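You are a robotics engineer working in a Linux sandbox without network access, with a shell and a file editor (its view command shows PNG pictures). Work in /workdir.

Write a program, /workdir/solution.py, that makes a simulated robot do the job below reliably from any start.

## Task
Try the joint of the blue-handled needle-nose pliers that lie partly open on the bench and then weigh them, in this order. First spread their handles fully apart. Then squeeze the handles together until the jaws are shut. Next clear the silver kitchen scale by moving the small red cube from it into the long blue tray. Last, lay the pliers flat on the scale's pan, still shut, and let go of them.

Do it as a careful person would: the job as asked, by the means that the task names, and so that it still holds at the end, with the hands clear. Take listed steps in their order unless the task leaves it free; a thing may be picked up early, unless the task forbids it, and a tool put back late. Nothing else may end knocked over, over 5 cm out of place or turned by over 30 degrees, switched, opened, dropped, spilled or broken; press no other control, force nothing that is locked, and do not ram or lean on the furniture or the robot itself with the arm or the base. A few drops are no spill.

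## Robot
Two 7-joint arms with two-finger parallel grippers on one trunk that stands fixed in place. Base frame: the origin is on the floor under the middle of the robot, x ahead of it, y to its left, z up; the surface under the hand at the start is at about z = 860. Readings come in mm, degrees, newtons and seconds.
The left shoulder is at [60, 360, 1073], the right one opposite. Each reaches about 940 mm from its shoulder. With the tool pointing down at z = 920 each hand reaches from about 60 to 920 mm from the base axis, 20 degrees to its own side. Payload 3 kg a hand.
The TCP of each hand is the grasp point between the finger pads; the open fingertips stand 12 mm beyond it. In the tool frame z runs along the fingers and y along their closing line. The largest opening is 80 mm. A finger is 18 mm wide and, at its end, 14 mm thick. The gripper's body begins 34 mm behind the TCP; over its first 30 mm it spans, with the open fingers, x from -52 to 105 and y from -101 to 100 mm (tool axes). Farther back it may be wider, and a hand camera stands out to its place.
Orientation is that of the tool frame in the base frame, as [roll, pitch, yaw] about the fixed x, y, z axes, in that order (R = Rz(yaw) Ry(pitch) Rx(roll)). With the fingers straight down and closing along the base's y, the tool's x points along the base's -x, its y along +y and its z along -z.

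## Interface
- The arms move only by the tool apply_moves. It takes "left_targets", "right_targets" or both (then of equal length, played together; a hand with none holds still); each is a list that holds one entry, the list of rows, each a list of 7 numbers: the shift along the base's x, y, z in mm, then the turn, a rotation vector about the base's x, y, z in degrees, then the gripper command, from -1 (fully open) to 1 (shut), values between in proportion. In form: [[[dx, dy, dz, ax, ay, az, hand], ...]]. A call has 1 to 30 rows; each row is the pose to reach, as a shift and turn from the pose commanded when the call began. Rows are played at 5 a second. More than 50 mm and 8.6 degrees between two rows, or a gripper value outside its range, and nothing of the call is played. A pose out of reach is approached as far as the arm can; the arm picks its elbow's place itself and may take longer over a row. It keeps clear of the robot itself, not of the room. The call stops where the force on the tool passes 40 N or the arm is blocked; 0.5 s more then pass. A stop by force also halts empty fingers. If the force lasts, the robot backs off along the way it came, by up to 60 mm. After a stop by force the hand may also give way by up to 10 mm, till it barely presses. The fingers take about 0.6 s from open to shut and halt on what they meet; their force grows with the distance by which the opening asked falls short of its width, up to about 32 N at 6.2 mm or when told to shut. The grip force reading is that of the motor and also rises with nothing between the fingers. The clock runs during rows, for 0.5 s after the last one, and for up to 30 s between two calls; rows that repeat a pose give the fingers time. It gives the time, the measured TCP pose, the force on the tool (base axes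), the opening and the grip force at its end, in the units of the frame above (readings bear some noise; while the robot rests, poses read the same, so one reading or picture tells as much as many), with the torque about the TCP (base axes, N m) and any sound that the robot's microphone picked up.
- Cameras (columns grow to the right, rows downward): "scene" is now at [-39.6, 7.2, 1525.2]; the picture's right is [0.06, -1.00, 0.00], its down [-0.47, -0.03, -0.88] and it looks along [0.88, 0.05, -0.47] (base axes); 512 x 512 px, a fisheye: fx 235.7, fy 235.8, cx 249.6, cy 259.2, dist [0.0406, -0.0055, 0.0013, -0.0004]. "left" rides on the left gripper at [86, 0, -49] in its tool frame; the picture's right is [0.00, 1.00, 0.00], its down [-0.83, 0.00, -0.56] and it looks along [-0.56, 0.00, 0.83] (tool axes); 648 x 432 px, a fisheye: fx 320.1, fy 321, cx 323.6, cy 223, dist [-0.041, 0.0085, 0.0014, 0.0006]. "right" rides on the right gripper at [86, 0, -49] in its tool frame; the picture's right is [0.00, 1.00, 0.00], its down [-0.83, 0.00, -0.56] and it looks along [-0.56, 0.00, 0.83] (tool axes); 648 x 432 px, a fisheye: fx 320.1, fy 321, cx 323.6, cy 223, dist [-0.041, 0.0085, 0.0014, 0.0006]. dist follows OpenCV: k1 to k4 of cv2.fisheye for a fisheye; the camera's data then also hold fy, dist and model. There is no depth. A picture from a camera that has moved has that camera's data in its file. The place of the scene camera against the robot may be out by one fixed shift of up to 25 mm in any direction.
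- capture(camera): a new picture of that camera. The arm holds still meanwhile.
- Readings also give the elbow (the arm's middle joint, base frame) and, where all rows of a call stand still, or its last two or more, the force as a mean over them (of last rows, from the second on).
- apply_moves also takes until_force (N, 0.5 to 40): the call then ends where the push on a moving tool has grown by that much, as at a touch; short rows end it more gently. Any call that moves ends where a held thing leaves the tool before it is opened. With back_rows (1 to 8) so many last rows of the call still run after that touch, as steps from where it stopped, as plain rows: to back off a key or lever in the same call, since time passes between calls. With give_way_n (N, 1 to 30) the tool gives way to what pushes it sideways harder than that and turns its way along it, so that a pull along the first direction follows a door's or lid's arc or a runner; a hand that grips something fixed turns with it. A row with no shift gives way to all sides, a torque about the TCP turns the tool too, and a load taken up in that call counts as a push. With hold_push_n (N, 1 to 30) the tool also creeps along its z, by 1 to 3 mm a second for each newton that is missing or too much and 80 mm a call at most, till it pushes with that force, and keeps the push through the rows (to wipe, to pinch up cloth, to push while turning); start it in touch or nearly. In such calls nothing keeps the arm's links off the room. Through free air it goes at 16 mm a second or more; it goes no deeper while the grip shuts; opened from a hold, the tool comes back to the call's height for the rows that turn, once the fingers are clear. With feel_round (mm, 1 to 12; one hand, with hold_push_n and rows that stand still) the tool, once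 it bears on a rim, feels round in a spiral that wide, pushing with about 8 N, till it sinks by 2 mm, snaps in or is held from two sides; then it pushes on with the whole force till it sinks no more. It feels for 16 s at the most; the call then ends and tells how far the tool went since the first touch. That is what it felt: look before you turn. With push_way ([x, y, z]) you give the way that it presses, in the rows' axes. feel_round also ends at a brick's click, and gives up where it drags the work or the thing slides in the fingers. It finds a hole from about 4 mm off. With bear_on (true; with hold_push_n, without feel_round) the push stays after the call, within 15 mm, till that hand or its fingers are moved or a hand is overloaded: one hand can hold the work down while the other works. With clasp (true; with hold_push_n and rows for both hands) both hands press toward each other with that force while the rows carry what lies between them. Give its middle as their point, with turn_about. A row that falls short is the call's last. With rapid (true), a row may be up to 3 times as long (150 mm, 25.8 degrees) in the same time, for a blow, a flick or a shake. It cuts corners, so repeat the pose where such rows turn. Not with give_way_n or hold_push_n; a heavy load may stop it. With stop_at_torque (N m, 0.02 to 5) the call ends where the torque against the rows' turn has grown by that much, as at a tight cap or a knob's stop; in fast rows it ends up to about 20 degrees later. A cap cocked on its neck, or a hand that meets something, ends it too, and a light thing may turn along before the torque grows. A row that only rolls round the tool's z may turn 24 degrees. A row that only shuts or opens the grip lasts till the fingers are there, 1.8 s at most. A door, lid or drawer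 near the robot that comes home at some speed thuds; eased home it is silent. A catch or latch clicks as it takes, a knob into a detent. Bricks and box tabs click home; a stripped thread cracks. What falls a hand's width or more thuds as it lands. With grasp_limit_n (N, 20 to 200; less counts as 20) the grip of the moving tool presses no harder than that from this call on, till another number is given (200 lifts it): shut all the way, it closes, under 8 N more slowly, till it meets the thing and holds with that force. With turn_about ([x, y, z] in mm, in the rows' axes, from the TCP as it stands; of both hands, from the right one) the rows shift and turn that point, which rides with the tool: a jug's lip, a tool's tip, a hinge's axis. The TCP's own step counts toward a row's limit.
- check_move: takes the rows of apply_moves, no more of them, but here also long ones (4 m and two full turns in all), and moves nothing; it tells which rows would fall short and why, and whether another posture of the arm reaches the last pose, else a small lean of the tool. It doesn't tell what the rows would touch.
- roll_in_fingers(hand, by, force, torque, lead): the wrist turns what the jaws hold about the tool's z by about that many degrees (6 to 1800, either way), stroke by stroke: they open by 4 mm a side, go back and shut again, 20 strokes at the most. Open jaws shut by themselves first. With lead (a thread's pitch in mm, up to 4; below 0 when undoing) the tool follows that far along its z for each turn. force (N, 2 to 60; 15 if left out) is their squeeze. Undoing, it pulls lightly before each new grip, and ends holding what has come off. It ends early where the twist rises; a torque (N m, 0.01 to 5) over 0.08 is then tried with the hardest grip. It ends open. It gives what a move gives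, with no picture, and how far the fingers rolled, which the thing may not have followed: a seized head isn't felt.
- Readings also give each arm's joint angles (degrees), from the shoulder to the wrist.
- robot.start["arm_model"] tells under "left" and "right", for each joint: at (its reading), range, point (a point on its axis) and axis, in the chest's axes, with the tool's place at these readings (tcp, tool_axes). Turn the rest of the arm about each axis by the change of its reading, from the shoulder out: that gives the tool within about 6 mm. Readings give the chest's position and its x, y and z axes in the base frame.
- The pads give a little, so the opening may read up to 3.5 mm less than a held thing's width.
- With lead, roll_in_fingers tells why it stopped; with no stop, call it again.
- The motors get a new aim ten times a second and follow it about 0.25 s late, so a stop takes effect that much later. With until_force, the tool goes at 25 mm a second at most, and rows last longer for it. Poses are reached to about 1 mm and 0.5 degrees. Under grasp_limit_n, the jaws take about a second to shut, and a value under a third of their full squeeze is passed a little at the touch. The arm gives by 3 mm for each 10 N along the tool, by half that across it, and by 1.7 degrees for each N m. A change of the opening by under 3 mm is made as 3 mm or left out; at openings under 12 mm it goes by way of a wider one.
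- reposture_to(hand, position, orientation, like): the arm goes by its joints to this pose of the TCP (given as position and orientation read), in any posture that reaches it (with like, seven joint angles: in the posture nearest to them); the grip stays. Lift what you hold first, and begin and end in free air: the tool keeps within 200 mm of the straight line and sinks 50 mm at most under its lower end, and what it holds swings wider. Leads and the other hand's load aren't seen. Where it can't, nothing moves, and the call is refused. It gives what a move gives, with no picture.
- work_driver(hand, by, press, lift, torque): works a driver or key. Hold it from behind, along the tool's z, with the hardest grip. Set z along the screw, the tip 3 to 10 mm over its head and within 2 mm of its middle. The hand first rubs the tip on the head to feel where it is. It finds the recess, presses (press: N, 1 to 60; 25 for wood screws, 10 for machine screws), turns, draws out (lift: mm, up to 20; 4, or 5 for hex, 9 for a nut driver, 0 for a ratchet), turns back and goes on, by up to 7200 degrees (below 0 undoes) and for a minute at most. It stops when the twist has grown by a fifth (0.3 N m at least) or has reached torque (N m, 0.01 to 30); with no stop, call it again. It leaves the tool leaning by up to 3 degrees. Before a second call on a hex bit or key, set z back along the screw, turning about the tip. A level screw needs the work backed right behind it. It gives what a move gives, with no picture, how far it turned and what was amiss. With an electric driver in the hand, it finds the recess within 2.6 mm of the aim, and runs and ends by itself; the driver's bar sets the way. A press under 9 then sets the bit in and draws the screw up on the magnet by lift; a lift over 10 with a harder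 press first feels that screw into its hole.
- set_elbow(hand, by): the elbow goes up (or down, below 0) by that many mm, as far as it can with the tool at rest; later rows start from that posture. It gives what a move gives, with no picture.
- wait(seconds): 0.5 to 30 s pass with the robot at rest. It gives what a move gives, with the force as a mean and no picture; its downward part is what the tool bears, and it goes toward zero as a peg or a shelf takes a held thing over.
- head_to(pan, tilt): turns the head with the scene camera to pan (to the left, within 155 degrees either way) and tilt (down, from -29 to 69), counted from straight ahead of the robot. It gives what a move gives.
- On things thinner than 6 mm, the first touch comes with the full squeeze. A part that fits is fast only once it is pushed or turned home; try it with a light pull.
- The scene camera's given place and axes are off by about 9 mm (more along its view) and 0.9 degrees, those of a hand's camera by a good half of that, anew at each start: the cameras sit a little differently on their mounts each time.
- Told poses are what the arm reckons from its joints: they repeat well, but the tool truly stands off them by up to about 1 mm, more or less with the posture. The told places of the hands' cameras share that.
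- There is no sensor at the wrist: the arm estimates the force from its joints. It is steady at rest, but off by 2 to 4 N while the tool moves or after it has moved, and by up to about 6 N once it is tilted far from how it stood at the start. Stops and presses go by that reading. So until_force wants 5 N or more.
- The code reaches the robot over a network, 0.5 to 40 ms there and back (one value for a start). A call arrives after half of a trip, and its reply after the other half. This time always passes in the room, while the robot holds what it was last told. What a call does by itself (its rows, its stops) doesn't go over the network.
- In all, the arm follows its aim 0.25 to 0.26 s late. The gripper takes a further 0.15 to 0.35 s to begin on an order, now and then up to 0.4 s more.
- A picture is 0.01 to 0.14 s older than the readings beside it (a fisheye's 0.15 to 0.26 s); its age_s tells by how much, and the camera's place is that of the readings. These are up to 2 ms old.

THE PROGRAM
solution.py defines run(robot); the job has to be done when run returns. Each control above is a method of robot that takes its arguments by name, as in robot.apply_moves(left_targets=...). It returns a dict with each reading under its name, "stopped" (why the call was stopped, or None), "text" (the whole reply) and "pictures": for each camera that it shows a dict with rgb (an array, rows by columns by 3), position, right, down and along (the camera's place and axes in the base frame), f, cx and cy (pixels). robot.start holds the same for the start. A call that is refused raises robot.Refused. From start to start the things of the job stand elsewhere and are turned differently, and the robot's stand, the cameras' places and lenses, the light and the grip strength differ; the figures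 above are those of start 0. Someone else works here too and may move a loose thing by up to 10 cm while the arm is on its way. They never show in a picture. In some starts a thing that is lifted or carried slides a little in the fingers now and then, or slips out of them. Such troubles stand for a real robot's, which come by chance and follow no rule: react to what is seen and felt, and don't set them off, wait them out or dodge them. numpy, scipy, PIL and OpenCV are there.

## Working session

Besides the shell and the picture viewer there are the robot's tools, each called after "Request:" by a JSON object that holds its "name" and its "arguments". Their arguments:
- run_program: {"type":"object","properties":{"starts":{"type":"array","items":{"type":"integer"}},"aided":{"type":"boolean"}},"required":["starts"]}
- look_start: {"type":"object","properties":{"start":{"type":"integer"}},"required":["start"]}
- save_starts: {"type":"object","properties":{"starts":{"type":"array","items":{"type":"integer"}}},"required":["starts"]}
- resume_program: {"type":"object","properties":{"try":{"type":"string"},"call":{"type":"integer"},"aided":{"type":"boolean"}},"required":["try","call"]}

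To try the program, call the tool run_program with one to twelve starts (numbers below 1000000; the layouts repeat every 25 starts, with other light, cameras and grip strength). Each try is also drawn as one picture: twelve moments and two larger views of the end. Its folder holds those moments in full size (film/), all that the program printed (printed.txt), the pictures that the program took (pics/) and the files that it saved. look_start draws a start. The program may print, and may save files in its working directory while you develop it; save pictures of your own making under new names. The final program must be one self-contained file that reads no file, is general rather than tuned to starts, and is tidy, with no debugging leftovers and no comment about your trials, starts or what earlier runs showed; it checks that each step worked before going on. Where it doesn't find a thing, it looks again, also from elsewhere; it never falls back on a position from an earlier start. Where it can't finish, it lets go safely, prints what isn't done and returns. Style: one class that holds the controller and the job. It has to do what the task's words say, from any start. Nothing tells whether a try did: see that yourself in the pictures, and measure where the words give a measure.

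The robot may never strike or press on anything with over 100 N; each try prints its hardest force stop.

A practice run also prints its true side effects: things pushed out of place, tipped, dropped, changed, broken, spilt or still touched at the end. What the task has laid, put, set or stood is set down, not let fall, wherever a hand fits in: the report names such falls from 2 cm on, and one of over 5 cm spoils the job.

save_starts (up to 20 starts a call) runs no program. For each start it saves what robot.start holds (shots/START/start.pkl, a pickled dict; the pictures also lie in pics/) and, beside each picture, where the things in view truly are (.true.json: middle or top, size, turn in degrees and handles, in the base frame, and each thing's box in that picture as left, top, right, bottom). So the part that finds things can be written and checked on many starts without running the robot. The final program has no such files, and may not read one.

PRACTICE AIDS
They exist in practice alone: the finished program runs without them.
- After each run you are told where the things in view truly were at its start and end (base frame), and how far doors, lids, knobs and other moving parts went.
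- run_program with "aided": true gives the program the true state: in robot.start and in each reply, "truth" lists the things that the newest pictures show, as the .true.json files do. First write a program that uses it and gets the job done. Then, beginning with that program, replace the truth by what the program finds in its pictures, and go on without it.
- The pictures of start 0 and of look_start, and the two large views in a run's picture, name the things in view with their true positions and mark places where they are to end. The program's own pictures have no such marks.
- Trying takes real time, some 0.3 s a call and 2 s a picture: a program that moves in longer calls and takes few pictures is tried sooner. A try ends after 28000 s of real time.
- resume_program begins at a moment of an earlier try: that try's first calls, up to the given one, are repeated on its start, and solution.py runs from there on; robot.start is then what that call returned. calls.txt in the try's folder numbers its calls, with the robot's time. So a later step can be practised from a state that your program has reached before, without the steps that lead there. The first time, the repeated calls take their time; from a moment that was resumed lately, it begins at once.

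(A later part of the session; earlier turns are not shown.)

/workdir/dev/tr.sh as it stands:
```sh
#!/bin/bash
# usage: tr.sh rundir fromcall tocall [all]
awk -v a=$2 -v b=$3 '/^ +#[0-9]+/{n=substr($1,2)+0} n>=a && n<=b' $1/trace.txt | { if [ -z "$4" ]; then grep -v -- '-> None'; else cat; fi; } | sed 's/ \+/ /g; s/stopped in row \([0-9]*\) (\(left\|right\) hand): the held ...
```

Request:
{"name": "run_program", "arguments": {"starts": [58,59,60,61,63,69,52,56], "aided": true}}

```text
start 58: the program ran to its end; ended at 215 s after 119 calls; force stops 0; side effects: none; picture: runs/018_start58/film.png
truly, at the start (base frame, mm): pliers handle middle [758.0, -53.0, 865.0], turned to 11.6 degrees (shut 0.0, open 30.0); test cube middle [801.0, 124.0, 893.0], turned 19.0 degrees; parts tray top [812.0, -196.0, 863.0], turned 178.0 degrees; needle-nose pliers middle [767.0, -85.0, 865.0], turned -176.0 degrees; kitchen scale pan top [800.0, 162.0, 878.0], turned 180.0 degrees; kitchen scale tare button middle [745.0, 266.0, 879.0], slid to -0.0 (shut 0.0, open 2.0); kitchen scale middle [800.0, 180.0, 869.0], turned 180.0 degrees; parts tray middle [812.0, -196.0, 872.0], turned 178.0 degrees; failed print middle [931.0, -330.0, 871.0], turned -180.0 degrees; exhaust switch middle [737.0, -679.0, 1174.0], turned to -12.0 degrees (shut -12.0, open 12.0); hex driver middle [928.0, 380.0, 866.0], turned 180.0 degrees; fresh desiccant sachet middle [930.0, -440.0, 868.0]
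truly, at the end (base frame, mm): pliers handle middle [758.0, -53.0, 865.0], turned to 11.6 degrees (shut 0.0, open 30.0); test cube middle [694.0, -189.0, 879.0], turned -18.0 degrees; parts tray top [812.0, -196.0, 863.0], turned 178.0 degrees; needle-nose pliers middle [767.0, -85.0, 865.0], turned -176.0 degrees; kitchen scale pan top [800.0, 162.0, 878.0], turned -180.0 degrees; parts tray middle [812.0, -196.0, 872.0], turned 178.0 degrees; failed print middle [950.0, -50.0, 871.0], turned 180.0 degrees; failed print middle [931.0, -330.0, 871.0], turned -180.0 degrees; dryer dial middle [991.0, -250.0, 887.0], turned to -50.0 degrees (shut -50.0, open 50.0); kitchen scale middle [800.0, 180.0, 869.0], turned -180.0 degrees; top tool cabinet drawer middle [795.0, -230.0, 602.0], slid to 0.0 (shut 0.0, open 375.0); fresh desiccant sachet middle [930.0, -440.0, 868.0]; meter dial middle [564.0, -805.0, 1038.0], turned to 0.0 degrees (shut -60.0, open 60.0); dryer start button middle [1019.0, -420.0, 912.0], slid to -0.0 (shut 0.0, open 3.0); multimeter middle [565.0, -826.0, 1022.0], turned 178.0 degrees
truly, parts that move: pliers handle turns from 0 (shut) to 30 (open) degrees: 11.6 at the start, 11.6 to 11.6 on the way, 11.6 at the end; kitchen scale tare button slides from 0 (shut) to 2 (open) mm: -0 at the start, -0 to -0 on the way, -0 at the end; exhaust switch turns from -12 (shut) to 12 (open) degrees: -12 at the start, -12 to -12 on the way, -12 at the end; meter dial turns from -60 (shut) to 60 (open) degrees: 0 at the start, 0 to 0 on the way, 0 at the end; dryer dial turns from -50 (shut) to 50 (open) degrees: -50 at the start, -50 to -50 on the way, -50 at the end; top tool cabinet drawer slides from 0 (shut) to 375 (open) mm: 0 at the start, 0 to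 0 on the way, 0 at the end; dryer start button slides from 0 (shut) to 3 (open) mm: -0 at the start, -0 to -0 on the way, -0 at the end; second tool cabinet drawer slides from 0 (shut) to 375 (open) mm: 0 at the start, 0 to 0 on the way, 0 at the end
  injected pliers 10 22 [727.  -94.7] [709. -69. 860.  -4.] 90
  stand_cube_up None 58
  stand_cube_up None 87
  rightings 2

start 59: the program ran to its end; ended at 242 s after 147 calls; force stops 0; side effects: none; picture: runs/018_start59/film.png
truly, at the start (base frame, mm): pliers handle middle [761.0, -17.0, 865.0], turned to 11.6 degrees (shut 0.0, open 30.0); test cube middle [761.0, 208.0, 893.0], turned 135.0 degrees; parts tray top [742.0, -156.0, 863.0], turned 175.0 degrees; needle-nose pliers middle [748.0, 14.0, 865.0], turned 11.0 degrees; kitchen scale pan top [750.0, 162.0, 878.0], turned 180.0 degrees; kitchen scale tare button middle [695.0, 266.0, 879.0], slid to -0.0 (shut 0.0, open 2.0); kitchen scale middle [750.0, 180.0, 869.0], turned 180.0 degrees; parts tray middle [742.0, -156.0, 872.0], turned 175.0 degrees; hex driver middle [879.0, 380.0, 866.0], turned 180.0 degrees
truly, at the end (base frame, mm): pliers handle middle [761.0, -17.0, 865.0], turned to 11.6 degrees (shut 0.0, open 30.0); test cube middle [652.0, -147.0, 879.0], turned 179.0 degrees; parts tray top [742.0, -156.0, 863.0], turned 175.0 degrees; needle-nose pliers middle [748.0, 14.0, 865.0], turned 11.0 degrees; kitchen scale pan top [750.0, 162.0, 878.0], turned 180.0 degrees; parts tray middle [742.0, -156.0, 872.0], turned 175.0 degrees; failed print middle [900.0, -50.0, 871.0], turned 180.0 degrees; failed print middle [880.0, -331.0, 871.0], turned 180.0 degrees; kitchen scale middle [750.0, 180.0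, 869.0], turned 180.0 degrees; dryer dial middle [941.0, -250.0, 887.0], turned to -50.0 degrees (shut -50.0, open 50.0); top tool cabinet drawer middle [744.0, -230.0, 602.0], slid to 0.0 (shut 0.0, open 375.0); meter dial middle [514.0, -805.0, 1038.0], turned to 0.0 degrees (shut -60.0, open 60.0); kitchen scale tare button middle [695.0, 266.0, 879.0], slid to -0.0 (shut 0.0, open 2.0); fresh desiccant sachet middle [880.0, -440.0, 868.0]; multimeter middle [514.0, -826.0, 1022.0], turned 178.0 degrees; plain carton middle [529.0, -817.0, 971.0], turned -140.0 degrees
truly, parts that move: pliers handle turns from 0 (shut) to 30 (open) degrees: 11.6 at the start, 11.6 to 11.6 on the way, 11.6 at the end; kitchen scale tare button slides from 0 (shut) to 2 (open) mm: -0 at the start, -0 to -0 on the way, -0 at the end; dryer dial turns from -50 (shut) to 50 (open) degrees: -50 at the start, -50 to -50 on the way, -50 at the end; top tool cabinet drawer slides from 0 (shut) to 375 (open) mm: 0 at the start, 0 to 0 on the way, 0 at the end; meter dial turns from -60 (shut) to 60 (open) degrees: 0 at the start, 0 to 0 on the way, 0 at the end; dryer start button slides from 0 (shut) to 3 (open) mm: -0 at the start, -0 to -0 on the way, -0 at the end; second tool cabinet drawer slides from 0 (shut) to 375 (open) mm: 0 at the start, 0 to 0 on the way, 0 at the end
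  injected scale 3 22 [729.   68.2] [737.  33. 860. 109.] 62
  stand_cube_up None 57
  stand_cube_up None 86
  stand_cube_up None 115
  rightings 3

start 60: the program ran to its end; ended at 92 s after 51 calls; force stops 0; side effects: none; picture: runs/018_start60/film.png
truly, at the start (base frame, mm): pliers handle middle [731.0, -43.0, 865.0], turned to 11.6 degrees (shut 0.0, open 30.0); test cube middle [728.0, 242.0, 893.0], turned 53.0 degrees; parts tray top [770.0, -165.0, 863.0], turned 180.0 degrees; needle-nose pliers middle [751.0, -16.0, 865.0], turned -48.0 degrees; kitchen scale pan top [750.0, 162.0, 878.0], turned 180.0 degrees; kitchen scale tare button middle [695.0, 266.0, 879.0], slid to -0.0 (shut 0.0, open 2.0); kitchen scale middle [750.0, 180.0, 869.0], turned 180.0 degrees; parts tray middle [770.0, -165.0, 872.0], turned 180.0 degrees; hex driver middle [879.0, 380.0, 866.0], turned 180.0 degrees; failed print middle [880.0, -331.0, 871.0], turned 180.0 degrees; dryer dial middle [941.0, -250.0, 887.0], turned to -50.0 degrees (shut -50.0, open 50.0); ball bearing middle [880.0, 480.0, 863.0], turned 180.0 degrees; fresh desiccant sachet middle [880.0, -440.0, 868.0]; failed print middle [900.0, -50.0, 871.0], turned 180.0 degrees; exhaust switch middle [687.0, -679.0, 1174.0], turned to -12.0 degrees (shut -12.0, open 12.0); ball bearing middle [880.0, 520.0, 863.0], turned 180.0 degrees
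truly, at the end (base frame, mm): pliers handle middle [731.0, -43.0, 865.0], turned to 11.6 degrees (shut 0.0, open 30.0); test cube middle [682.0, -175.0, 879.0], turned 12.0 degrees; parts tray top [770.0, -174.0, 863.0], turned -178.0 degrees; needle-nose pliers middle [751.0, -16.0, 865.0], turned -48.0 degrees; kitchen scale pan top [750.0, 162.0, 878.0], turned 180.0 degrees; parts tray middle [770.0, -174.0, 872.0], turned -178.0 degrees; failed print middle [900.0, -50.0, 871.0], turned 180.0 degrees; failed print middle [880.0, -331.0, 871.0], turned 180.0 degrees; dryer dial middle [941.0, -250.0, 887.0], turned to -50.0 degrees (shut -50.0, open 50.0); kitchen scale middle [750.0, 180.0, 869.0], turned 180.0 degrees; fresh desiccant sachet middle [880.0, -440.0, 868.0]; top tool cabinet drawer middle [744.0, -230.0, 602.0], slid to 0.0 (shut 0.0, open 375.0); meter dial middle [514.0, -805.0, 1038.0], turned to 0.0 degrees (shut -60.0, open 60.0); dryer start button middle [969.0, -420.0, 912.0], slid to -0.0 (shut 0.0, open 3.0); kitchen scale tare button middle [695.0, 266.0, 879.0], slid to -0.0 (shut 0.0, open 2.0); multimeter middle [514.0, -826.0, 1022.0], turned 178.0 degrees
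truly, parts that move: pliers handle turns from 0 (shut) to 30 (open) degrees: 11.6 at the start, 11.6 to 11.6 on the way, 11.6 at the end; kitchen scale tare button slides from 0 (shut) to 2 (open) mm: -0 at the start, -0 to -0 on the way, -0 at the end; dryer dial turns from -50 (shut) to 50 (open) degrees: -50 at the start, -50 to -50 on the way, -50 at the end; exhaust switch turns from -12 (shut) to 12 (open) degrees: -12 at the start, -12 to -12 on the way, -12 at the end; top tool cabinet drawer slides from 0 (shut) to 375 (open) mm: 0 at the start, 0 to 0 on the way, 0 at the end; dryer start button slides from 0 (shut) to 3 (open) mm: -0 at the start, -0 to -0 on the way, -0 at the end; second tool cabinet drawer slides from 0 (shut) to 375 (open) mm: 0 at the start, 0 to 0 on the way, 0 at the end; meter dial turns from -60 (shut) to 60 (open) degrees: 0 at the start, 0 to 0 on the way, 0 at the end
  injected wall 7 23 [ 709.7 -101. ] [712. -99. 860.  13.] 0
  rightings 0

start 61: the program ran to its end; ended at 214 s after 129 calls; force stops 0; side effects: none; picture: runs/018_start61/film.png
truly, at the start (base frame, mm): pliers handle middle [728.0, -3.0, 865.0], turned to 11.6 degrees (shut 0.0, open 30.0); test cube middle [764.0, 136.0, 893.0], turned 177.0 degrees; parts tray top [770.0, -165.0, 863.0], turned 180.0 degrees; needle-nose pliers middle [715.0, -35.0, 865.0], turned 148.0 degrees; kitchen scale pan top [750.0, 162.0, 878.0], turned 180.0 degrees; kitchen scale tare button middle [695.0, 266.0, 879.0], slid to -0.0 (shut 0.0, open 2.0); parts tray middle [770.0, -165.0, 872.0], turned 180.0 degrees; kitchen scale middle [750.0, 180.0, 869.0], turned 180.0 degrees; hex driver middle [879.0, 380.0, 866.0], turned 180.0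 degrees; failed print middle [880.0, -331.0, 871.0], turned 180.0 degrees; dryer dial middle [941.0, -250.0, 887.0], turned to -50.0 degrees (shut -50.0, open 50.0); ball bearing middle [880.0, 480.0, 863.0], turned 180.0 degrees; failed print middle [900.0, -50.0, 871.0], turned 180.0 degrees; fresh desiccant sachet middle [880.0, -440.0, 868.0]; ball bearing middle [880.0, 520.0, 863.0], turned 180.0 degrees
truly, at the end (base frame, mm): pliers handle middle [728.0, -3.0, 865.0], turned to 11.6 degrees (shut 0.0, open 30.0); test cube middle [709.0, -167.0, 879.0], turned 104.0 degrees; parts tray top [770.0, -165.0, 863.0], turned 180.0 degrees; needle-nose pliers middle [715.0, -35.0, 865.0], turned 148.0 degrees; kitchen scale pan top [750.0, 162.0, 878.0], turned 180.0 degrees; parts tray middle [770.0, -165.0, 872.0], turned 180.0 degrees; failed print middle [900.0, -50.0, 871.0], turned 180.0 degrees; failed print middle [880.0, -331.0, 871.0], turned 180.0 degrees; dryer dial middle [941.0, -250.0, 887.0], turned to -50.0 degrees (shut -50.0, open 50.0); kitchen scale middle [750.0, 180.0, 869.0], turned 180.0 degrees; fresh desiccant sachet middle [880.0, -440.0, 868.0]; top tool cabinet drawer middle [744.0, -230.0, 602.0], slid to 0.0 (shut 0.0, open 375.0); dryer start button middle [969.0, -420.0, 912.0], slid to -0.0 (shut 0.0, open 3.0); meter dial middle [514.0, -805.0, 1038.0], turned to 0.0 degrees (shut -60.0, open 60.0); kitchen scale tare button middle [695.0, 266.0, 879.0], slid to -0.0 (shut 0.0, open 2.0); multimeter middle [514.0, -826.0, 1022.0], turned 178.0 degrees
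truly, parts that move: pliers handle turns from 0 (shut) to 30 (open) degrees: 11.6 at the start, 11.6 to 11.6 on the way, 11.6 at the end; kitchen scale tare button slides from 0 (shut) to 2 (open) mm: -0 at the start, -0 to -0 on the way, -0 at the end; dryer dial turns from -50 (shut) to 50 (open) degrees: -50 at the start, -50 to -50 on the way, -50 at the end; exhaust switch turns from -12 (shut) to 12 (open) degrees: -12 at the start, -12 to -12 on the way, -12 at the end; top tool cabinet drawer slides from 0 (shut) to 375 (open) mm: 0 at the start, 0 to 0 on the way, 0 at the end; meter dial turns from -60 (shut) to 60 (open) degrees: 0 at the start, 0 to 0 on the way, 0 at the end; dryer start button slides from 0 (shut) to 3 (open) mm: -0 at the start, -0 to -0 on the way, -0 at the end; second tool cabinet drawer slides from 0 (shut) to 375 (open) mm: 0 at the start, 0 to 0 on the way, 0 at the end
  back_off False 19
  injected scale 10 34 [754.9  60.4] [749.  23. 860. 173.] 90
  stand_cube_up None 67
  stand_cube_up None 97
  rightings 2

start 63: the program ran to its end; ended at 203 s after 120 calls; force stops 0; side effects: none; picture: runs/018_start63/film.png
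truly, at the start (base frame, mm): pliers handle middle [734.0, -70.0, 865.0], turned to 11.6 degrees (shut 0.0, open 30.0); test cube middle [691.0, 139.0, 893.0], turned -92.0 degrees; parts tray top [721.0, -226.0, 863.0], turned 12.0 degrees; needle-nose pliers middle [728.0, -37.0, 865.0], turned -2.0 degrees; kitchen scale pan top [750.0, 112.0, 878.0], turned 180.0 degrees; kitchen scale tare button middle [695.0, 216.0, 879.0], slid to -0.0 (shut 0.0, open 2.0); kitchen scale middle [750.0, 130.0, 869.0], turned 180.0 degrees; parts tray middle [721.0, -226.0, 872.0], turned 12.0 degrees; hex driver middle [879.0, 330.0, 866.0], turned 180.0 degrees; failed print middle [880.0, -381.0, 871.0], turned 180.0 degrees; dryer dial middle [941.0, -300.0, 887.0], turned to -50.0 degrees (shut -50.0, open 50.0); failed print middle [900.0, -100.0, 871.0], turned 180.0 degrees
truly, at the end (base frame, mm): pliers handle middle [734.0, -70.0, 865.0], turned to 11.6 degrees (shut 0.0, open 30.0); test cube middle [658.0, -232.0, 879.0], turned -151.0 degrees; parts tray top [721.0, -226.0, 863.0], turned 12.0 degrees; needle-nose pliers middle [728.0, -37.0, 865.0], turned -2.0 degrees; kitchen scale pan top [750.0, 112.0, 878.0], turned 180.0 degrees; parts tray middle [721.0, -226.0, 872.0], turned 12.0 degrees; failed print middle [900.0, -100.0, 871.0], turned 180.0 degrees; failed print middle [880.0, -381.0, 871.0], turned 180.0 degrees; dryer dial middle [941.0, -300.0, 887.0], turned to -50.0 degrees (shut -50.0, open 50.0); kitchen scale middle [750.0, 130.0, 869.0], turned 180.0 degrees; exhaust switch middle [687.0, -729.0, 1174.0], turned to -12.0 degrees (shut -12.0, open 12.0); top tool cabinet drawer middle [744.0, -280.0, 602.0], slid to 0.0 (shut 0.0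, open 375.0); fresh desiccant sachet middle [880.0, -490.0, 868.0]; dryer start button middle [969.0, -470.0, 912.0], slid to -0.0 (shut 0.0, open 3.0)
truly, parts that move: pliers handle turns from 0 (shut) to 30 (open) degrees: 11.6 at the start, 11.6 to 11.6 on the way, 11.6 at the end; kitchen scale tare button slides from 0 (shut) to 2 (open) mm: -0 at the start, -0 to -0 on the way, -0 at the end; dryer dial turns from -50 (shut) to 50 (open) degrees: -50 at the start, -50 to -50 on the way, -50 at the end; exhaust switch turns from -12 (shut) to 12 (open) degrees: -12 at the start, -12 to -12 on the way, -12 at the end; top tool cabinet drawer slides from 0 (shut) to 375 (open) mm: 0 at the start, 0 to 0 on the way, 0 at the end; dryer start button slides from 0 (shut) to 3 (open) mm: -0 at the start, -0 to -0 on the way, -0 at the end; second tool cabinet drawer slides from 0 (shut) to 375 (open) mm: 0 at the start, 0 to 0 on the way, 0 at the end
  injected pliers 7 22 [673.8 -43.2] [643. -84. 860.  65.] 90
  stand_cube_up None 58
  stand_cube_up None 88
  rightings 2

start 69: the program ran to its end; ended at 102 s after 68 calls; force stops 0; side effects: none; picture: runs/018_start69/film.png
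truly, at the start (base frame, mm): pliers handle middle [714.0, -31.0, 865.0], turned to 11.6 degrees (shut 0.0, open 30.0); test cube middle [694.0, 106.0, 893.0], turned 173.0 degrees; parts tray top [669.0, -261.0, 863.0], turned 110.0 degrees; needle-nose pliers middle [696.0, -3.0, 865.0], turned 20.0 degrees; kitchen scale pan top [750.0, 162.0, 878.0], turned -180.0 degrees; kitchen scale tare button middle [695.0, 266.0, 879.0], slid to -0.0 (shut 0.0, open 2.0); parts tray middle [669.0, -261.0, 872.0], turned 110.0 degrees; kitchen scale middle [750.0, 180.0, 869.0], turned -180.0 degrees; exhaust switch middle [687.0, -679.0, 1174.0], turned to -12.0 degrees (shut -12.0, open 12.0); bay light switch middle [687.0, -679.0, 1256.0], turned to 12.0 degrees (shut -12.0, open 12.0)
truly, at the end (base frame, mm): pliers handle middle [714.0, -31.0, 865.0], turned to 11.6 degrees (shut 0.0, open 30.0); test cube middle [635.0, -175.0, 879.0], turned 171.0 degrees; parts tray top [669.0, -261.0, 863.0], turned 110.0 degrees; needle-nose pliers middle [696.0, -3.0, 865.0], turned 20.0 degrees; kitchen scale pan top [750.0, 162.0, 878.0], turned -180.0 degrees; parts tray middle [669.0, -261.0, 872.0], turned 110.0 degrees; failed print middle [900.0, -50.0, 871.0], turned 180.0 degrees; failed print middle [881.0, -330.0, 871.0], turned -180.0 degrees; dryer dial middle [941.0, -250.0, 887.0], turned to -50.0 degrees (shut -50.0, open 50.0); kitchen scale middle [750.0, 180.0, 869.0], turned -180.0 degrees; top tool cabinet drawer middle [745.0, -230.0, 602.0], slid to 0.0 (shut 0.0, open 375.0); fresh desiccant sachet middle [880.0, -440.0, 868.0]; meter dial middle [514.0, -805.0, 1038.0], turned to 0.0 degrees (shut -60.0, open 60.0); multimeter middle [515.0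, -826.0, 1022.0], turned 178.0 degrees; kitchen scale tare button middle [695.0, 266.0, 879.0], slid to -0.0 (shut 0.0, open 2.0); plain carton middle [529.0, -817.0, 971.0], turned -140.0 degrees
truly, parts that move: pliers handle turns from 0 (shut) to 30 (open) degrees: 11.6 at the start, 11.6 to 11.6 on the way, 11.6 at the end; kitchen scale tare button slides from 0 (shut) to 2 (open) mm: -0 at the start, -0 to -0 on the way, -0 at the end; exhaust switch turns from -12 (shut) to 12 (open) degrees: -12 at the start, -12 to -12 on the way, -12 at the end; bay light switch turns from -12 (shut) to 12 (open) degrees: 12 at the start, 12 to 12 on the way, 12 at the end; meter dial turns from -60 (shut) to 60 (open) degrees: 0 at the start, 0 to 0 on the way, 0 at the end; dryer dial turns from -50 (shut) to 50 (open) degrees: -50 at the start, -50 to -50 on the way, -50 at the end; top tool cabinet drawer slides from 0 (shut) to 375 (open) mm: 0 at the start, 0 to 0 on the way, 0 at the end; dryer start button slides from 0 (shut) to 3 (open) mm: -0 at the start, -0 to -0 on the way, -0 at the end
  injected pliers 9 22 [675.3  -6.5] [644.  12. 860. 170.] 0
  back_off False 38
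  rightings 0

start 52: the program ran to its end; ended at 213 s after 122 calls; force stops 0; side effects: none; picture: runs/018_start52/film.png
truly, at the start (base frame, mm): pliers handle middle [805.0, 17.0, 865.0], turned to 11.6 degrees (shut 0.0, open 30.0); test cube middle [866.0, 202.0, 893.0], turned 107.0 degrees; parts tray top [820.0, -115.0, 863.0], turned -180.0 degrees; needle-nose pliers middle [804.0, 50.0, 865.0], turned -9.0 degrees; kitchen scale pan top [800.0, 212.0, 878.0], turned -180.0 degrees; kitchen scale tare button middle [745.0, 316.0, 879.0], slid to -0.0 (shut 0.0, open 2.0); kitchen scale middle [800.0, 230.0, 869.0], turned -180.0 degrees; parts tray middle [820.0, -115.0, 872.0], turned -180.0 degrees; hex driver middle [928.0, 430.0, 866.0], turned 180.0 degrees
truly, at the end (base frame, mm): pliers handle middle [805.0, 17.0, 865.0], turned to 11.6 degrees (shut 0.0, open 30.0); test cube middle [729.0, -113.0, 879.0], turned -73.0 degrees; parts tray top [820.0, -115.0, 863.0], turned 180.0 degrees; needle-nose pliers middle [804.0, 50.0, 865.0], turned -9.0 degrees; kitchen scale pan top [800.0, 212.0, 878.0], turned -180.0 degrees; parts tray middle [820.0, -115.0, 872.0], turned 180.0 degrees; failed print middle [950.0, 0.0, 871.0], turned 180.0 degrees; failed print middle [931.0, -280.0, 871.0], turned -180.0 degrees; dryer dial middle [991.0, -200.0, 887.0], turned to -50.0 degrees (shut -50.0, open 50.0); kitchen scale middle [800.0, 230.0, 869.0], turned -180.0 degrees; meter dial middle [564.0, -755.0, 1038.0], turned to 0.0 degrees (shut -60.0, open 60.0); top tool cabinet drawer middle [795.0, -180.0, 602.0], slid to 0.0 (shut 0.0, open 375.0); fresh desiccant sachet middle [930.0, -390.0, 868.0];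 multimeter middle [565.0, -776.0, 1022.0], turned 178.0 degrees; plain carton middle [579.0, -767.0, 971.0], turned -140.0 degrees; stickered carton middle [548.0, -747.0, 929.0], turned -173.0 degrees
truly, parts that move: pliers handle turns from 0 (shut) to 30 (open) degrees: 11.6 at the start, 11.6 to 11.6 on the way, 11.6 at the end; kitchen scale tare button slides from 0 (shut) to 2 (open) mm: -0 at the start, -0 to -0 on the way, -0 at the end; exhaust switch turns from -12 (shut) to 12 (open) degrees: -12 at the start, -12 to -12 on the way, -12 at the end; meter dial turns from -60 (shut) to 60 (open) degrees: 0 at the start, 0 to 0 on the way, 0 at the end; dryer dial turns from -50 (shut) to 50 (open) degrees: -50 at the start, -50 to -50 on the way, -50 at the end; top tool cabinet drawer slides from 0 (shut) to 375 (open) mm: 0 at the start, 0 to 0 on the way, 0 at the end; dryer start button slides from 0 (shut) to 3 (open) mm: -0 at the start, -0 to -0 on the way, -0 at the end
  injected wall -6 22 [749.2 -63. ] [ 760. -108.  864.    2.] 90
  stand_cube_up None 61
  stand_cube_up None 91
  rightings 2

start 56: the program ran to its end; ended at 262 s after 151 calls; force stops 0; side effects: none; picture: runs/018_start56/film.png
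truly, at the start (base frame, mm): pliers handle middle [659.0, -35.0, 865.0], turned to 11.6 degrees (shut 0.0, open 30.0); test cube middle [778.0, 238.0, 893.0], turned 166.0 degrees; parts tray top [770.0, -165.0, 863.0], turned -180.0 degrees; needle-nose pliers middle [663.0, -2.0, 865.0], turned -18.0 degrees; kitchen scale pan top [750.0, 162.0, 878.0], turned 180.0 degrees; kitchen scale tare button middle [695.0, 266.0, 879.0], slid to -0.0 (shut 0.0, open 2.0); parts tray middle [770.0, -165.0, 872.0], turned -180.0 degrees; kitchen scale middle [750.0, 180.0, 869.0], turned 180.0 degrees; failed print middle [881.0, -330.0, 871.0], turned -180.0 degrees
truly, at the end (base frame, mm): pliers handle middle [659.0, -35.0, 865.0], turned to 11.6 degrees (shut 0.0, open 30.0); test cube middle [708.0, -165.0, 879.0], turned -75.0 degrees; parts tray top [770.0, -165.0, 863.0], turned -180.0 degrees; needle-nose pliers middle [663.0, -2.0, 865.0], turned -18.0 degrees; kitchen scale pan top [750.0, 162.0, 878.0], turned 180.0 degrees; parts tray middle [770.0, -165.0, 872.0], turned -180.0 degrees; failed print middle [900.0, -50.0, 871.0], turned 180.0 degrees; failed print middle [881.0, -330.0, 871.0], turned -180.0 degrees; dryer dial middle [941.0, -250.0, 887.0], turned to -50.0 degrees (shut -50.0, open 50.0); kitchen scale middle [750.0, 180.0, 869.0], turned 180.0 degrees; fresh desiccant sachet middle [880.0, -440.0, 868.0]; top tool cabinet drawer middle [745.0, -230.0, 602.0], slid to 0.0 (shut 0.0, open 375.0); dryer start button middle [969.0, -420.0, 912.0], slid to -0.0 (shut 0.0, open 3.0); meter dial middle [514.0, -805.0, 1038.0], turned to 0.0 degrees (shut -60.0, open 60.0); kitchen scale tare button middle [695.0, 266.0, 879.0], slid to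 -0.0 (shut 0.0, open 2.0); multimeter middle [515.0, -826.0, 1022.0], turned 178.0 degrees
truly, parts that move: pliers handle turns from 0 (shut) to 30 (open) degrees: 11.6 at the start, 11.6 to 11.6 on the way, 11.6 at the end; kitchen scale tare button slides from 0 (shut) to 2 (open) mm: -0 at the start, -0 to -0 on the way, -0 at the end; exhaust switch turns from -12 (shut) to 12 (open) degrees: -12 at the start, -12 to -12 on the way, -12 at the end; meter dial turns from -60 (shut) to 60 (open) degrees: 0 at the start, 0 to 0 on the way, 0 at the end; dryer dial turns from -50 (shut) to 50 (open) degrees: -50 at the start, -50 to -50 on the way, -50 at the end; top tool cabinet drawer slides from 0 (shut) to 375 (open) mm: 0 at the start, 0 to 0 on the way, 0 at the end; dryer start button slides from 0 (shut) to 3 (open) mm: -0 at the start, -0 to -0 on the way, -0 at the end; second tool cabinet drawer slides from 0 (shut) to 375 (open) mm: 0 at the start, 0 to 0 on the way, 0 at the end
  injected wall 0 23 [ 719.8 -109.1] [712. -88. 860.  -6.] 150
  stand_cube_up None 60
  stand_cube_up None 89
  stand_cube_up None 118
  rightings 3
```

```bash
cd /workdir && for a in "60 26 50" "69 24 56"; do set -- $a; echo == $1; dev/tr.sh runs/018_start$1 $2 $3 | grep -v '^> \(look_at\|survey\|release\|take\)\|^ \(scale\|gone [st]\|pliers\|letter\)' | sed 's/P\[[^]]*\]//' | cut -c1-165 | head -44; done
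```

```text
== 60
 #26 t51.5 11r [639.8 0.0 1200.0] [-179.9 0.0 180.0] F[-0.4 1.8 1.3] op80.1 gf0.1  C[712 -99 860 13]
 tray 1 True [ 769.5 -170.1 860 1.9] err [-0.5 3.9 -0 -0.1] 1.00/1.00
 cube 1 True [ 712.2 -97.4 860 -348 ] err [ 0.2 1.6 -0 -1 ] 1.00/1.00
< clear_scale False
> clear_scale []
 #28 t54.0 9r [687.1 -79.8 959.1] [-180.0 7.9 145.0] F[-1.0 1.2 2.4] op80.1 gf0.0  C[712 -99 860 13]
 tray 1 True [ 771.3 -165.3 860 2.2] err [ 1.3 8.7 -0 0.2] 0.91/0.99
 cube 1 True [ 709.9 -96.2 860 -347.5] err [-2.1 2.8 -0 -0.5] 1.00/1.00
 plan tray_plans 2.4s cost 83.6 grasp [ 708.8 -96.4 879.4 -347.5 10 0 ] op 58 w 30.0 goal [ 681.4 -168.8 863 -407.5] rel [ 680.7 -168 877.9 -407.5 10 0 ]
 #31 t57.4 8r [679.9 -102.5 960.3] [180.0 8.1 -167.3] F[-1.6 0.0 0.5] op80.1 gf0.1  C[712 -99 860 13]
 tray 1 True [ 771.3 -172.9 860 1.8] err [ 1.3 1.1 -0 -0.2] 0.63/0.99
 cube 1 True [ 711.5 -99.1 860 -347.6] err [-0.5 -0.1 -0 -0.6] 1.00/1.00
 plan tray_plans 2.0s cost 108.8 grasp [711.1 -97.1 888.4 -77.6 20 0 ] op 58 w 30.0 goal [ 681.4 -175.7 863 -347.6] rel [ 680.9 -173.7 878.9 -77.6 20 0 ]
> transfer ['cube' 'tray']
 #34 t62.3 16r [710.5 -97.1 949.0] [179.8 19.8 102.3] F[-0.2 -0.1 0.8] op58.1 gf0.1  C[712 -99 860 13]
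 #35 t65.2 12r [711.0 -97.5 918.2] [179.8 20.3 102.3] F[-1.7 -0.8 1.2] op58.1 gf0.1  C[712 -99 860 13]
 gone cube False 1.00/0.80
 #37 t68.0 11r [710.9 -97.4 888.7] [-179.7 19.7 102.5] F[-0.2 0.9 2.1] op58.1 gf0.0  C[712 -99 860 13]
 #38 t71.2 10r [711.1 -97.3 888.8] [-179.7 19.7 102.5] F[-2.3 1.1 0.7] op30.1 gf0.5  C[711 -99 860 12]
 #39 t72.5 3r [711.1 -97.3 888.8] [-179.7 19.7 102.5] F[-2.3 1.2 0.4] op29.5 gf18.3  C[711 -99 860 12]
 #40 t74.1 5r [711.6 -96.6 927.6] [179.9 20.1 102.0] F[-1.0 0.8 1.3] op29.5 gf19.2  C[712 -98 899 12]
 #41 t75.6 5r [695.6 -135.5 928.7] [179.9 20.1 102.5] F[-1.7 1.0 1.9] op29.5 gf18.9  C[ 696 -137 900 13]
 #42 t77.1 5r [681.4 -173.5 928.4] [180.0 20.1 102.5] F[-3.2 0.9 2.2] op29.5 gf18.8  C[ 682 -175 900 13]
 #44 t80.8 19r [681.4 -173.6 892.5] [180.0 20.1 102.5] F[-2.9 -0.5 2.1] op29.5 gf19.0 TOUCH@15  C[ 682 -175 864 13]
 #45 t82.0 7r [681.5 -173.5 892.5] [180.0 20.1 102.5] F[-2.5 -0.3 1.7] op29.5 gf18.6 TOUCH@3  C[ 682 -175 864 13]
 #46 t83.9 6r [681.4 -173.7 892.4] [179.9 20.1 102.1] F[-1.9 0.0 2.2] op43.6 gf0.0  C[ 682 -175 864 12]
 #47 t86.0 8r [680.7 -173.6 962.3] [180.0 20.1 102.1] F[0.0 0.5 1.7] op43.6 gf0.0  C[ 682 -175 864 12]
 #48 t89.1 13r [640.2 0.4 1200.2] [-179.7 -0.2 -179.9] F[-1.3 -0.7 1.5] op79.4 gf0.0  C[ 682 -175 864 12]
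 tray 1 True [ 769.1 -170.2 860 1.9] err [-0.9 3.8 -0 -0.1] 0.95/1.00
 cube 1 True [ 680.6 -173.9 863 -347.4] err [-1.4 1.1 -1 0.6] 1.00/1.00
< clear_scale False
> clear_scale []
 #50 t91.8 10r [657.2 -154.4 962.2] [179.8 7.9 139.4] F[-0.5 1.0 1.6] op79.4 gf0.0  C[ 682 -175 864 12]
 tray 1 True [ 771.1 -168.4 860 2 ] err [ 1.1 5.6 -0 0 ] 0.58/1.00
 cube 1 True [ 680.2 -172.6 863 -347.6] err [-1.8 2.4 -1 0.4] 1.00/1.00
< clear_scale True
== 69
 #24 t42.5 8r [673.1 -5.9 990.5] [-179.7 19.8 173.5] F[0.7 0.0 1.8] op43.9 gf0.0  C[644 12 860 170]
 #25 t44.7 8r [639.9 -0.4 1199.5] [179.9 0.2 179.9] F[0.6 -1.3 2.1] op80.0 gf0.0  C[644 12 860 170]
 tray 1 True [ 665.7 -258.7 860 110.7] err [-3.3 2.3 -0 0.7] 1.00/1.00
 cube 1 False [675.3 -6.5 900 -6.7] err [ 31.3 -18.5 40 3.3] 1.00/-0.09
 cube 3 True [641.5 11.9 860 -8.8] err [-2.5 -0.1 -0 1.2] 1.00/1.00
< clear_scale False
> clear_scale []
 #27 t47.0 8r [615.3 27.8 960.7] [-179.9 7.9 149.0] F[-1.0 -0.5 1.6] op80.0 gf0.1  C[644 12 860 170]
 cube 1 True [642 13.6 860 -9.5] err [-2 1.6 -0 0.5] 1.00/1.00
 plan tray_plans 2.0s cost 99.7 grasp [641 13.8 887.4 -9.5 10 0 ] op 58 w 30.0 goal [ 634 -174.5 863 -9.5] rel [ 632.9 -174.3 877.9 -9.5 10 0 ]
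 #30 t49.6 5r [611.7 18.5 959.5] [179.9 8.0 170.8] F[-0.8 -1.2 0.1] op80.0 gf0.1  C[644 12 860 170]
 cube 1 True [642.5 12.1 860 -9.9] err [-1.5 0.1 -0 0.1] 1.00/0.99
 plan tray_plans 1.8s cost 97.7 grasp [641.5 12.2 887.4 -9.9 10 0 ] op 58 w 30.0 goal [ 634 -174.5 863 -9.9] rel [ 632.9 -174.3 877.9 -9.9 10 0 ]
> transfer ['cube' 'tray']
 #33 t52.0 2r [641.7 13.1 947.6] [-179.9 9.9 170.2] F[0.4 -3.6 1.1] op58.0 gf0.0  C[634 79 860 170]
 #34 t55.0 12r [641.5 12.2 917.3] [-179.9 9.9 170.2] F[-0.4 -1.4 2.1] op58.0 gf0.1  C[634 79 860 170]
 gone cube True 1.00/0.00
> back_off []
 #36 t57.2 8r [641.2 11.9 987.6] [-179.9 9.9 170.2] F[0.9 -1.2 1.5] op58.0 gf0.1  C[634 79 860 170]
 #37 t59.3 8r [639.3 -0.3 1199.6] [179.8 0.4 179.6] F[-0.7 -1.8 0.2] op80.0 gf0.1  C[634 79 860 170]
 tray 1 True [ 665.8 -258.1 860 110.6] err [-3.2 2.9 -0 0.6] 1.00/1.00
 cube 1 False [642.5 12.1 860 -9.9] err [ 8.5 -66.9 -0 0.1] 1.00/0.00
 cube 3 True [631.6 79.1 860 -8.8] err [-2.4 0.1 -0 1.2] 1.00/1.00
< back_off False
< clear_scale False
> clear_scale []
 #39 t61.8 9r [604.6 93.4 959.6] [-179.6 7.8 154.2] F[-1.2 0.0 2.0] op80.0 gf0.0  C[634 79 860 170]
 cube 1 True [631.9 80.3 860 -9.5] err [-2.1 1.3 -0 0.5] 1.00/1.00
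 gone pliers False 0.94/0.99
 plan tray_plans 1.7s cost 101.1 grasp [630.9 80.4 879.4 -9.5 10 0 ] op 58 w 30.0 goal [ 634.1 -173.9 863 -9.5] rel [ 633 -173.8 877.9 -9.5 10 0 ]
 #42 t64.1 4r [600.7 84.8 961.1] [179.5 8.0 170.1] F[-1.8 -0.3 1.7] op80.0 gf0.1  C[634 79 860 170]
 cube 1 True [633.1 78.6 860 -9.1] err [-0.9 -0.4 -0 0.9] 1.00/1.00
 gone pliers False 0.47/0.93
 plan tray_plans 1.8s cost 100.4 grasp [632.1 78.8 879.4 -9.1 10 0 ] op 58 w 30.0 goal [ 634.1 -173.9 863 -9.1] rel [ 633 -173.8 877.9 -9.1 10 0 ]
> transfer ['cube' 'tray']
 #45 t66.1 3r [632.5 79.3 938.0] [-179.6 10.1 171.0] F[-2.1 1.9 1.0] op58.0 gf0.0  C[634 79 860 170]
 #46 t68.8 11r [632.4 78.3 909.9] [-180.0 10.0 171.0] F[-0.2 -1.5 1.2] op58.0 gf0.0  C[634 79 860 170]
 gone cube False 1.00/0.94
 #48 t71.8 12r [631.9 78.6 879.9] [-180.0 10.0 171.0] F[0.8 -1.3 2.5] op58.0 gf0.1  C[634 79 860 170]
 #49 t74.5 10r [631.9 78.7 880.0] [-180.0 10.0 171.0] F[0.8 -1.3 2.5] op29.9 gf0.0  C[634 78 860 171]
 #50 t76.1 3r [631.9 78.7 880.0] [-180.0 10.0 171.0] F[0.8 -1.2 2.5] op29.9 gf27.3  C[634 78 860 171]
 #51 t77.7 5r [631.6 79.0 918.9] [180.0 9.9 170.5] F[0.7 -0.4 1.4] op29.9 gf27.6  C[634 78 899 171]
 #52 t79.0 4r [639.0 47.6 920.1] [180.0 10.0 171.0] F[-0.3 -0.2 1.3] op29.9 gf28.1  C[642 47 900 171]
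 #53 t80.3 4r [644.2 15.3 918.7] [180.0 10.0 171.0] F[0.4 -2.5 2.0] op29.9 gf28.4  C[647 15 899 171]
```

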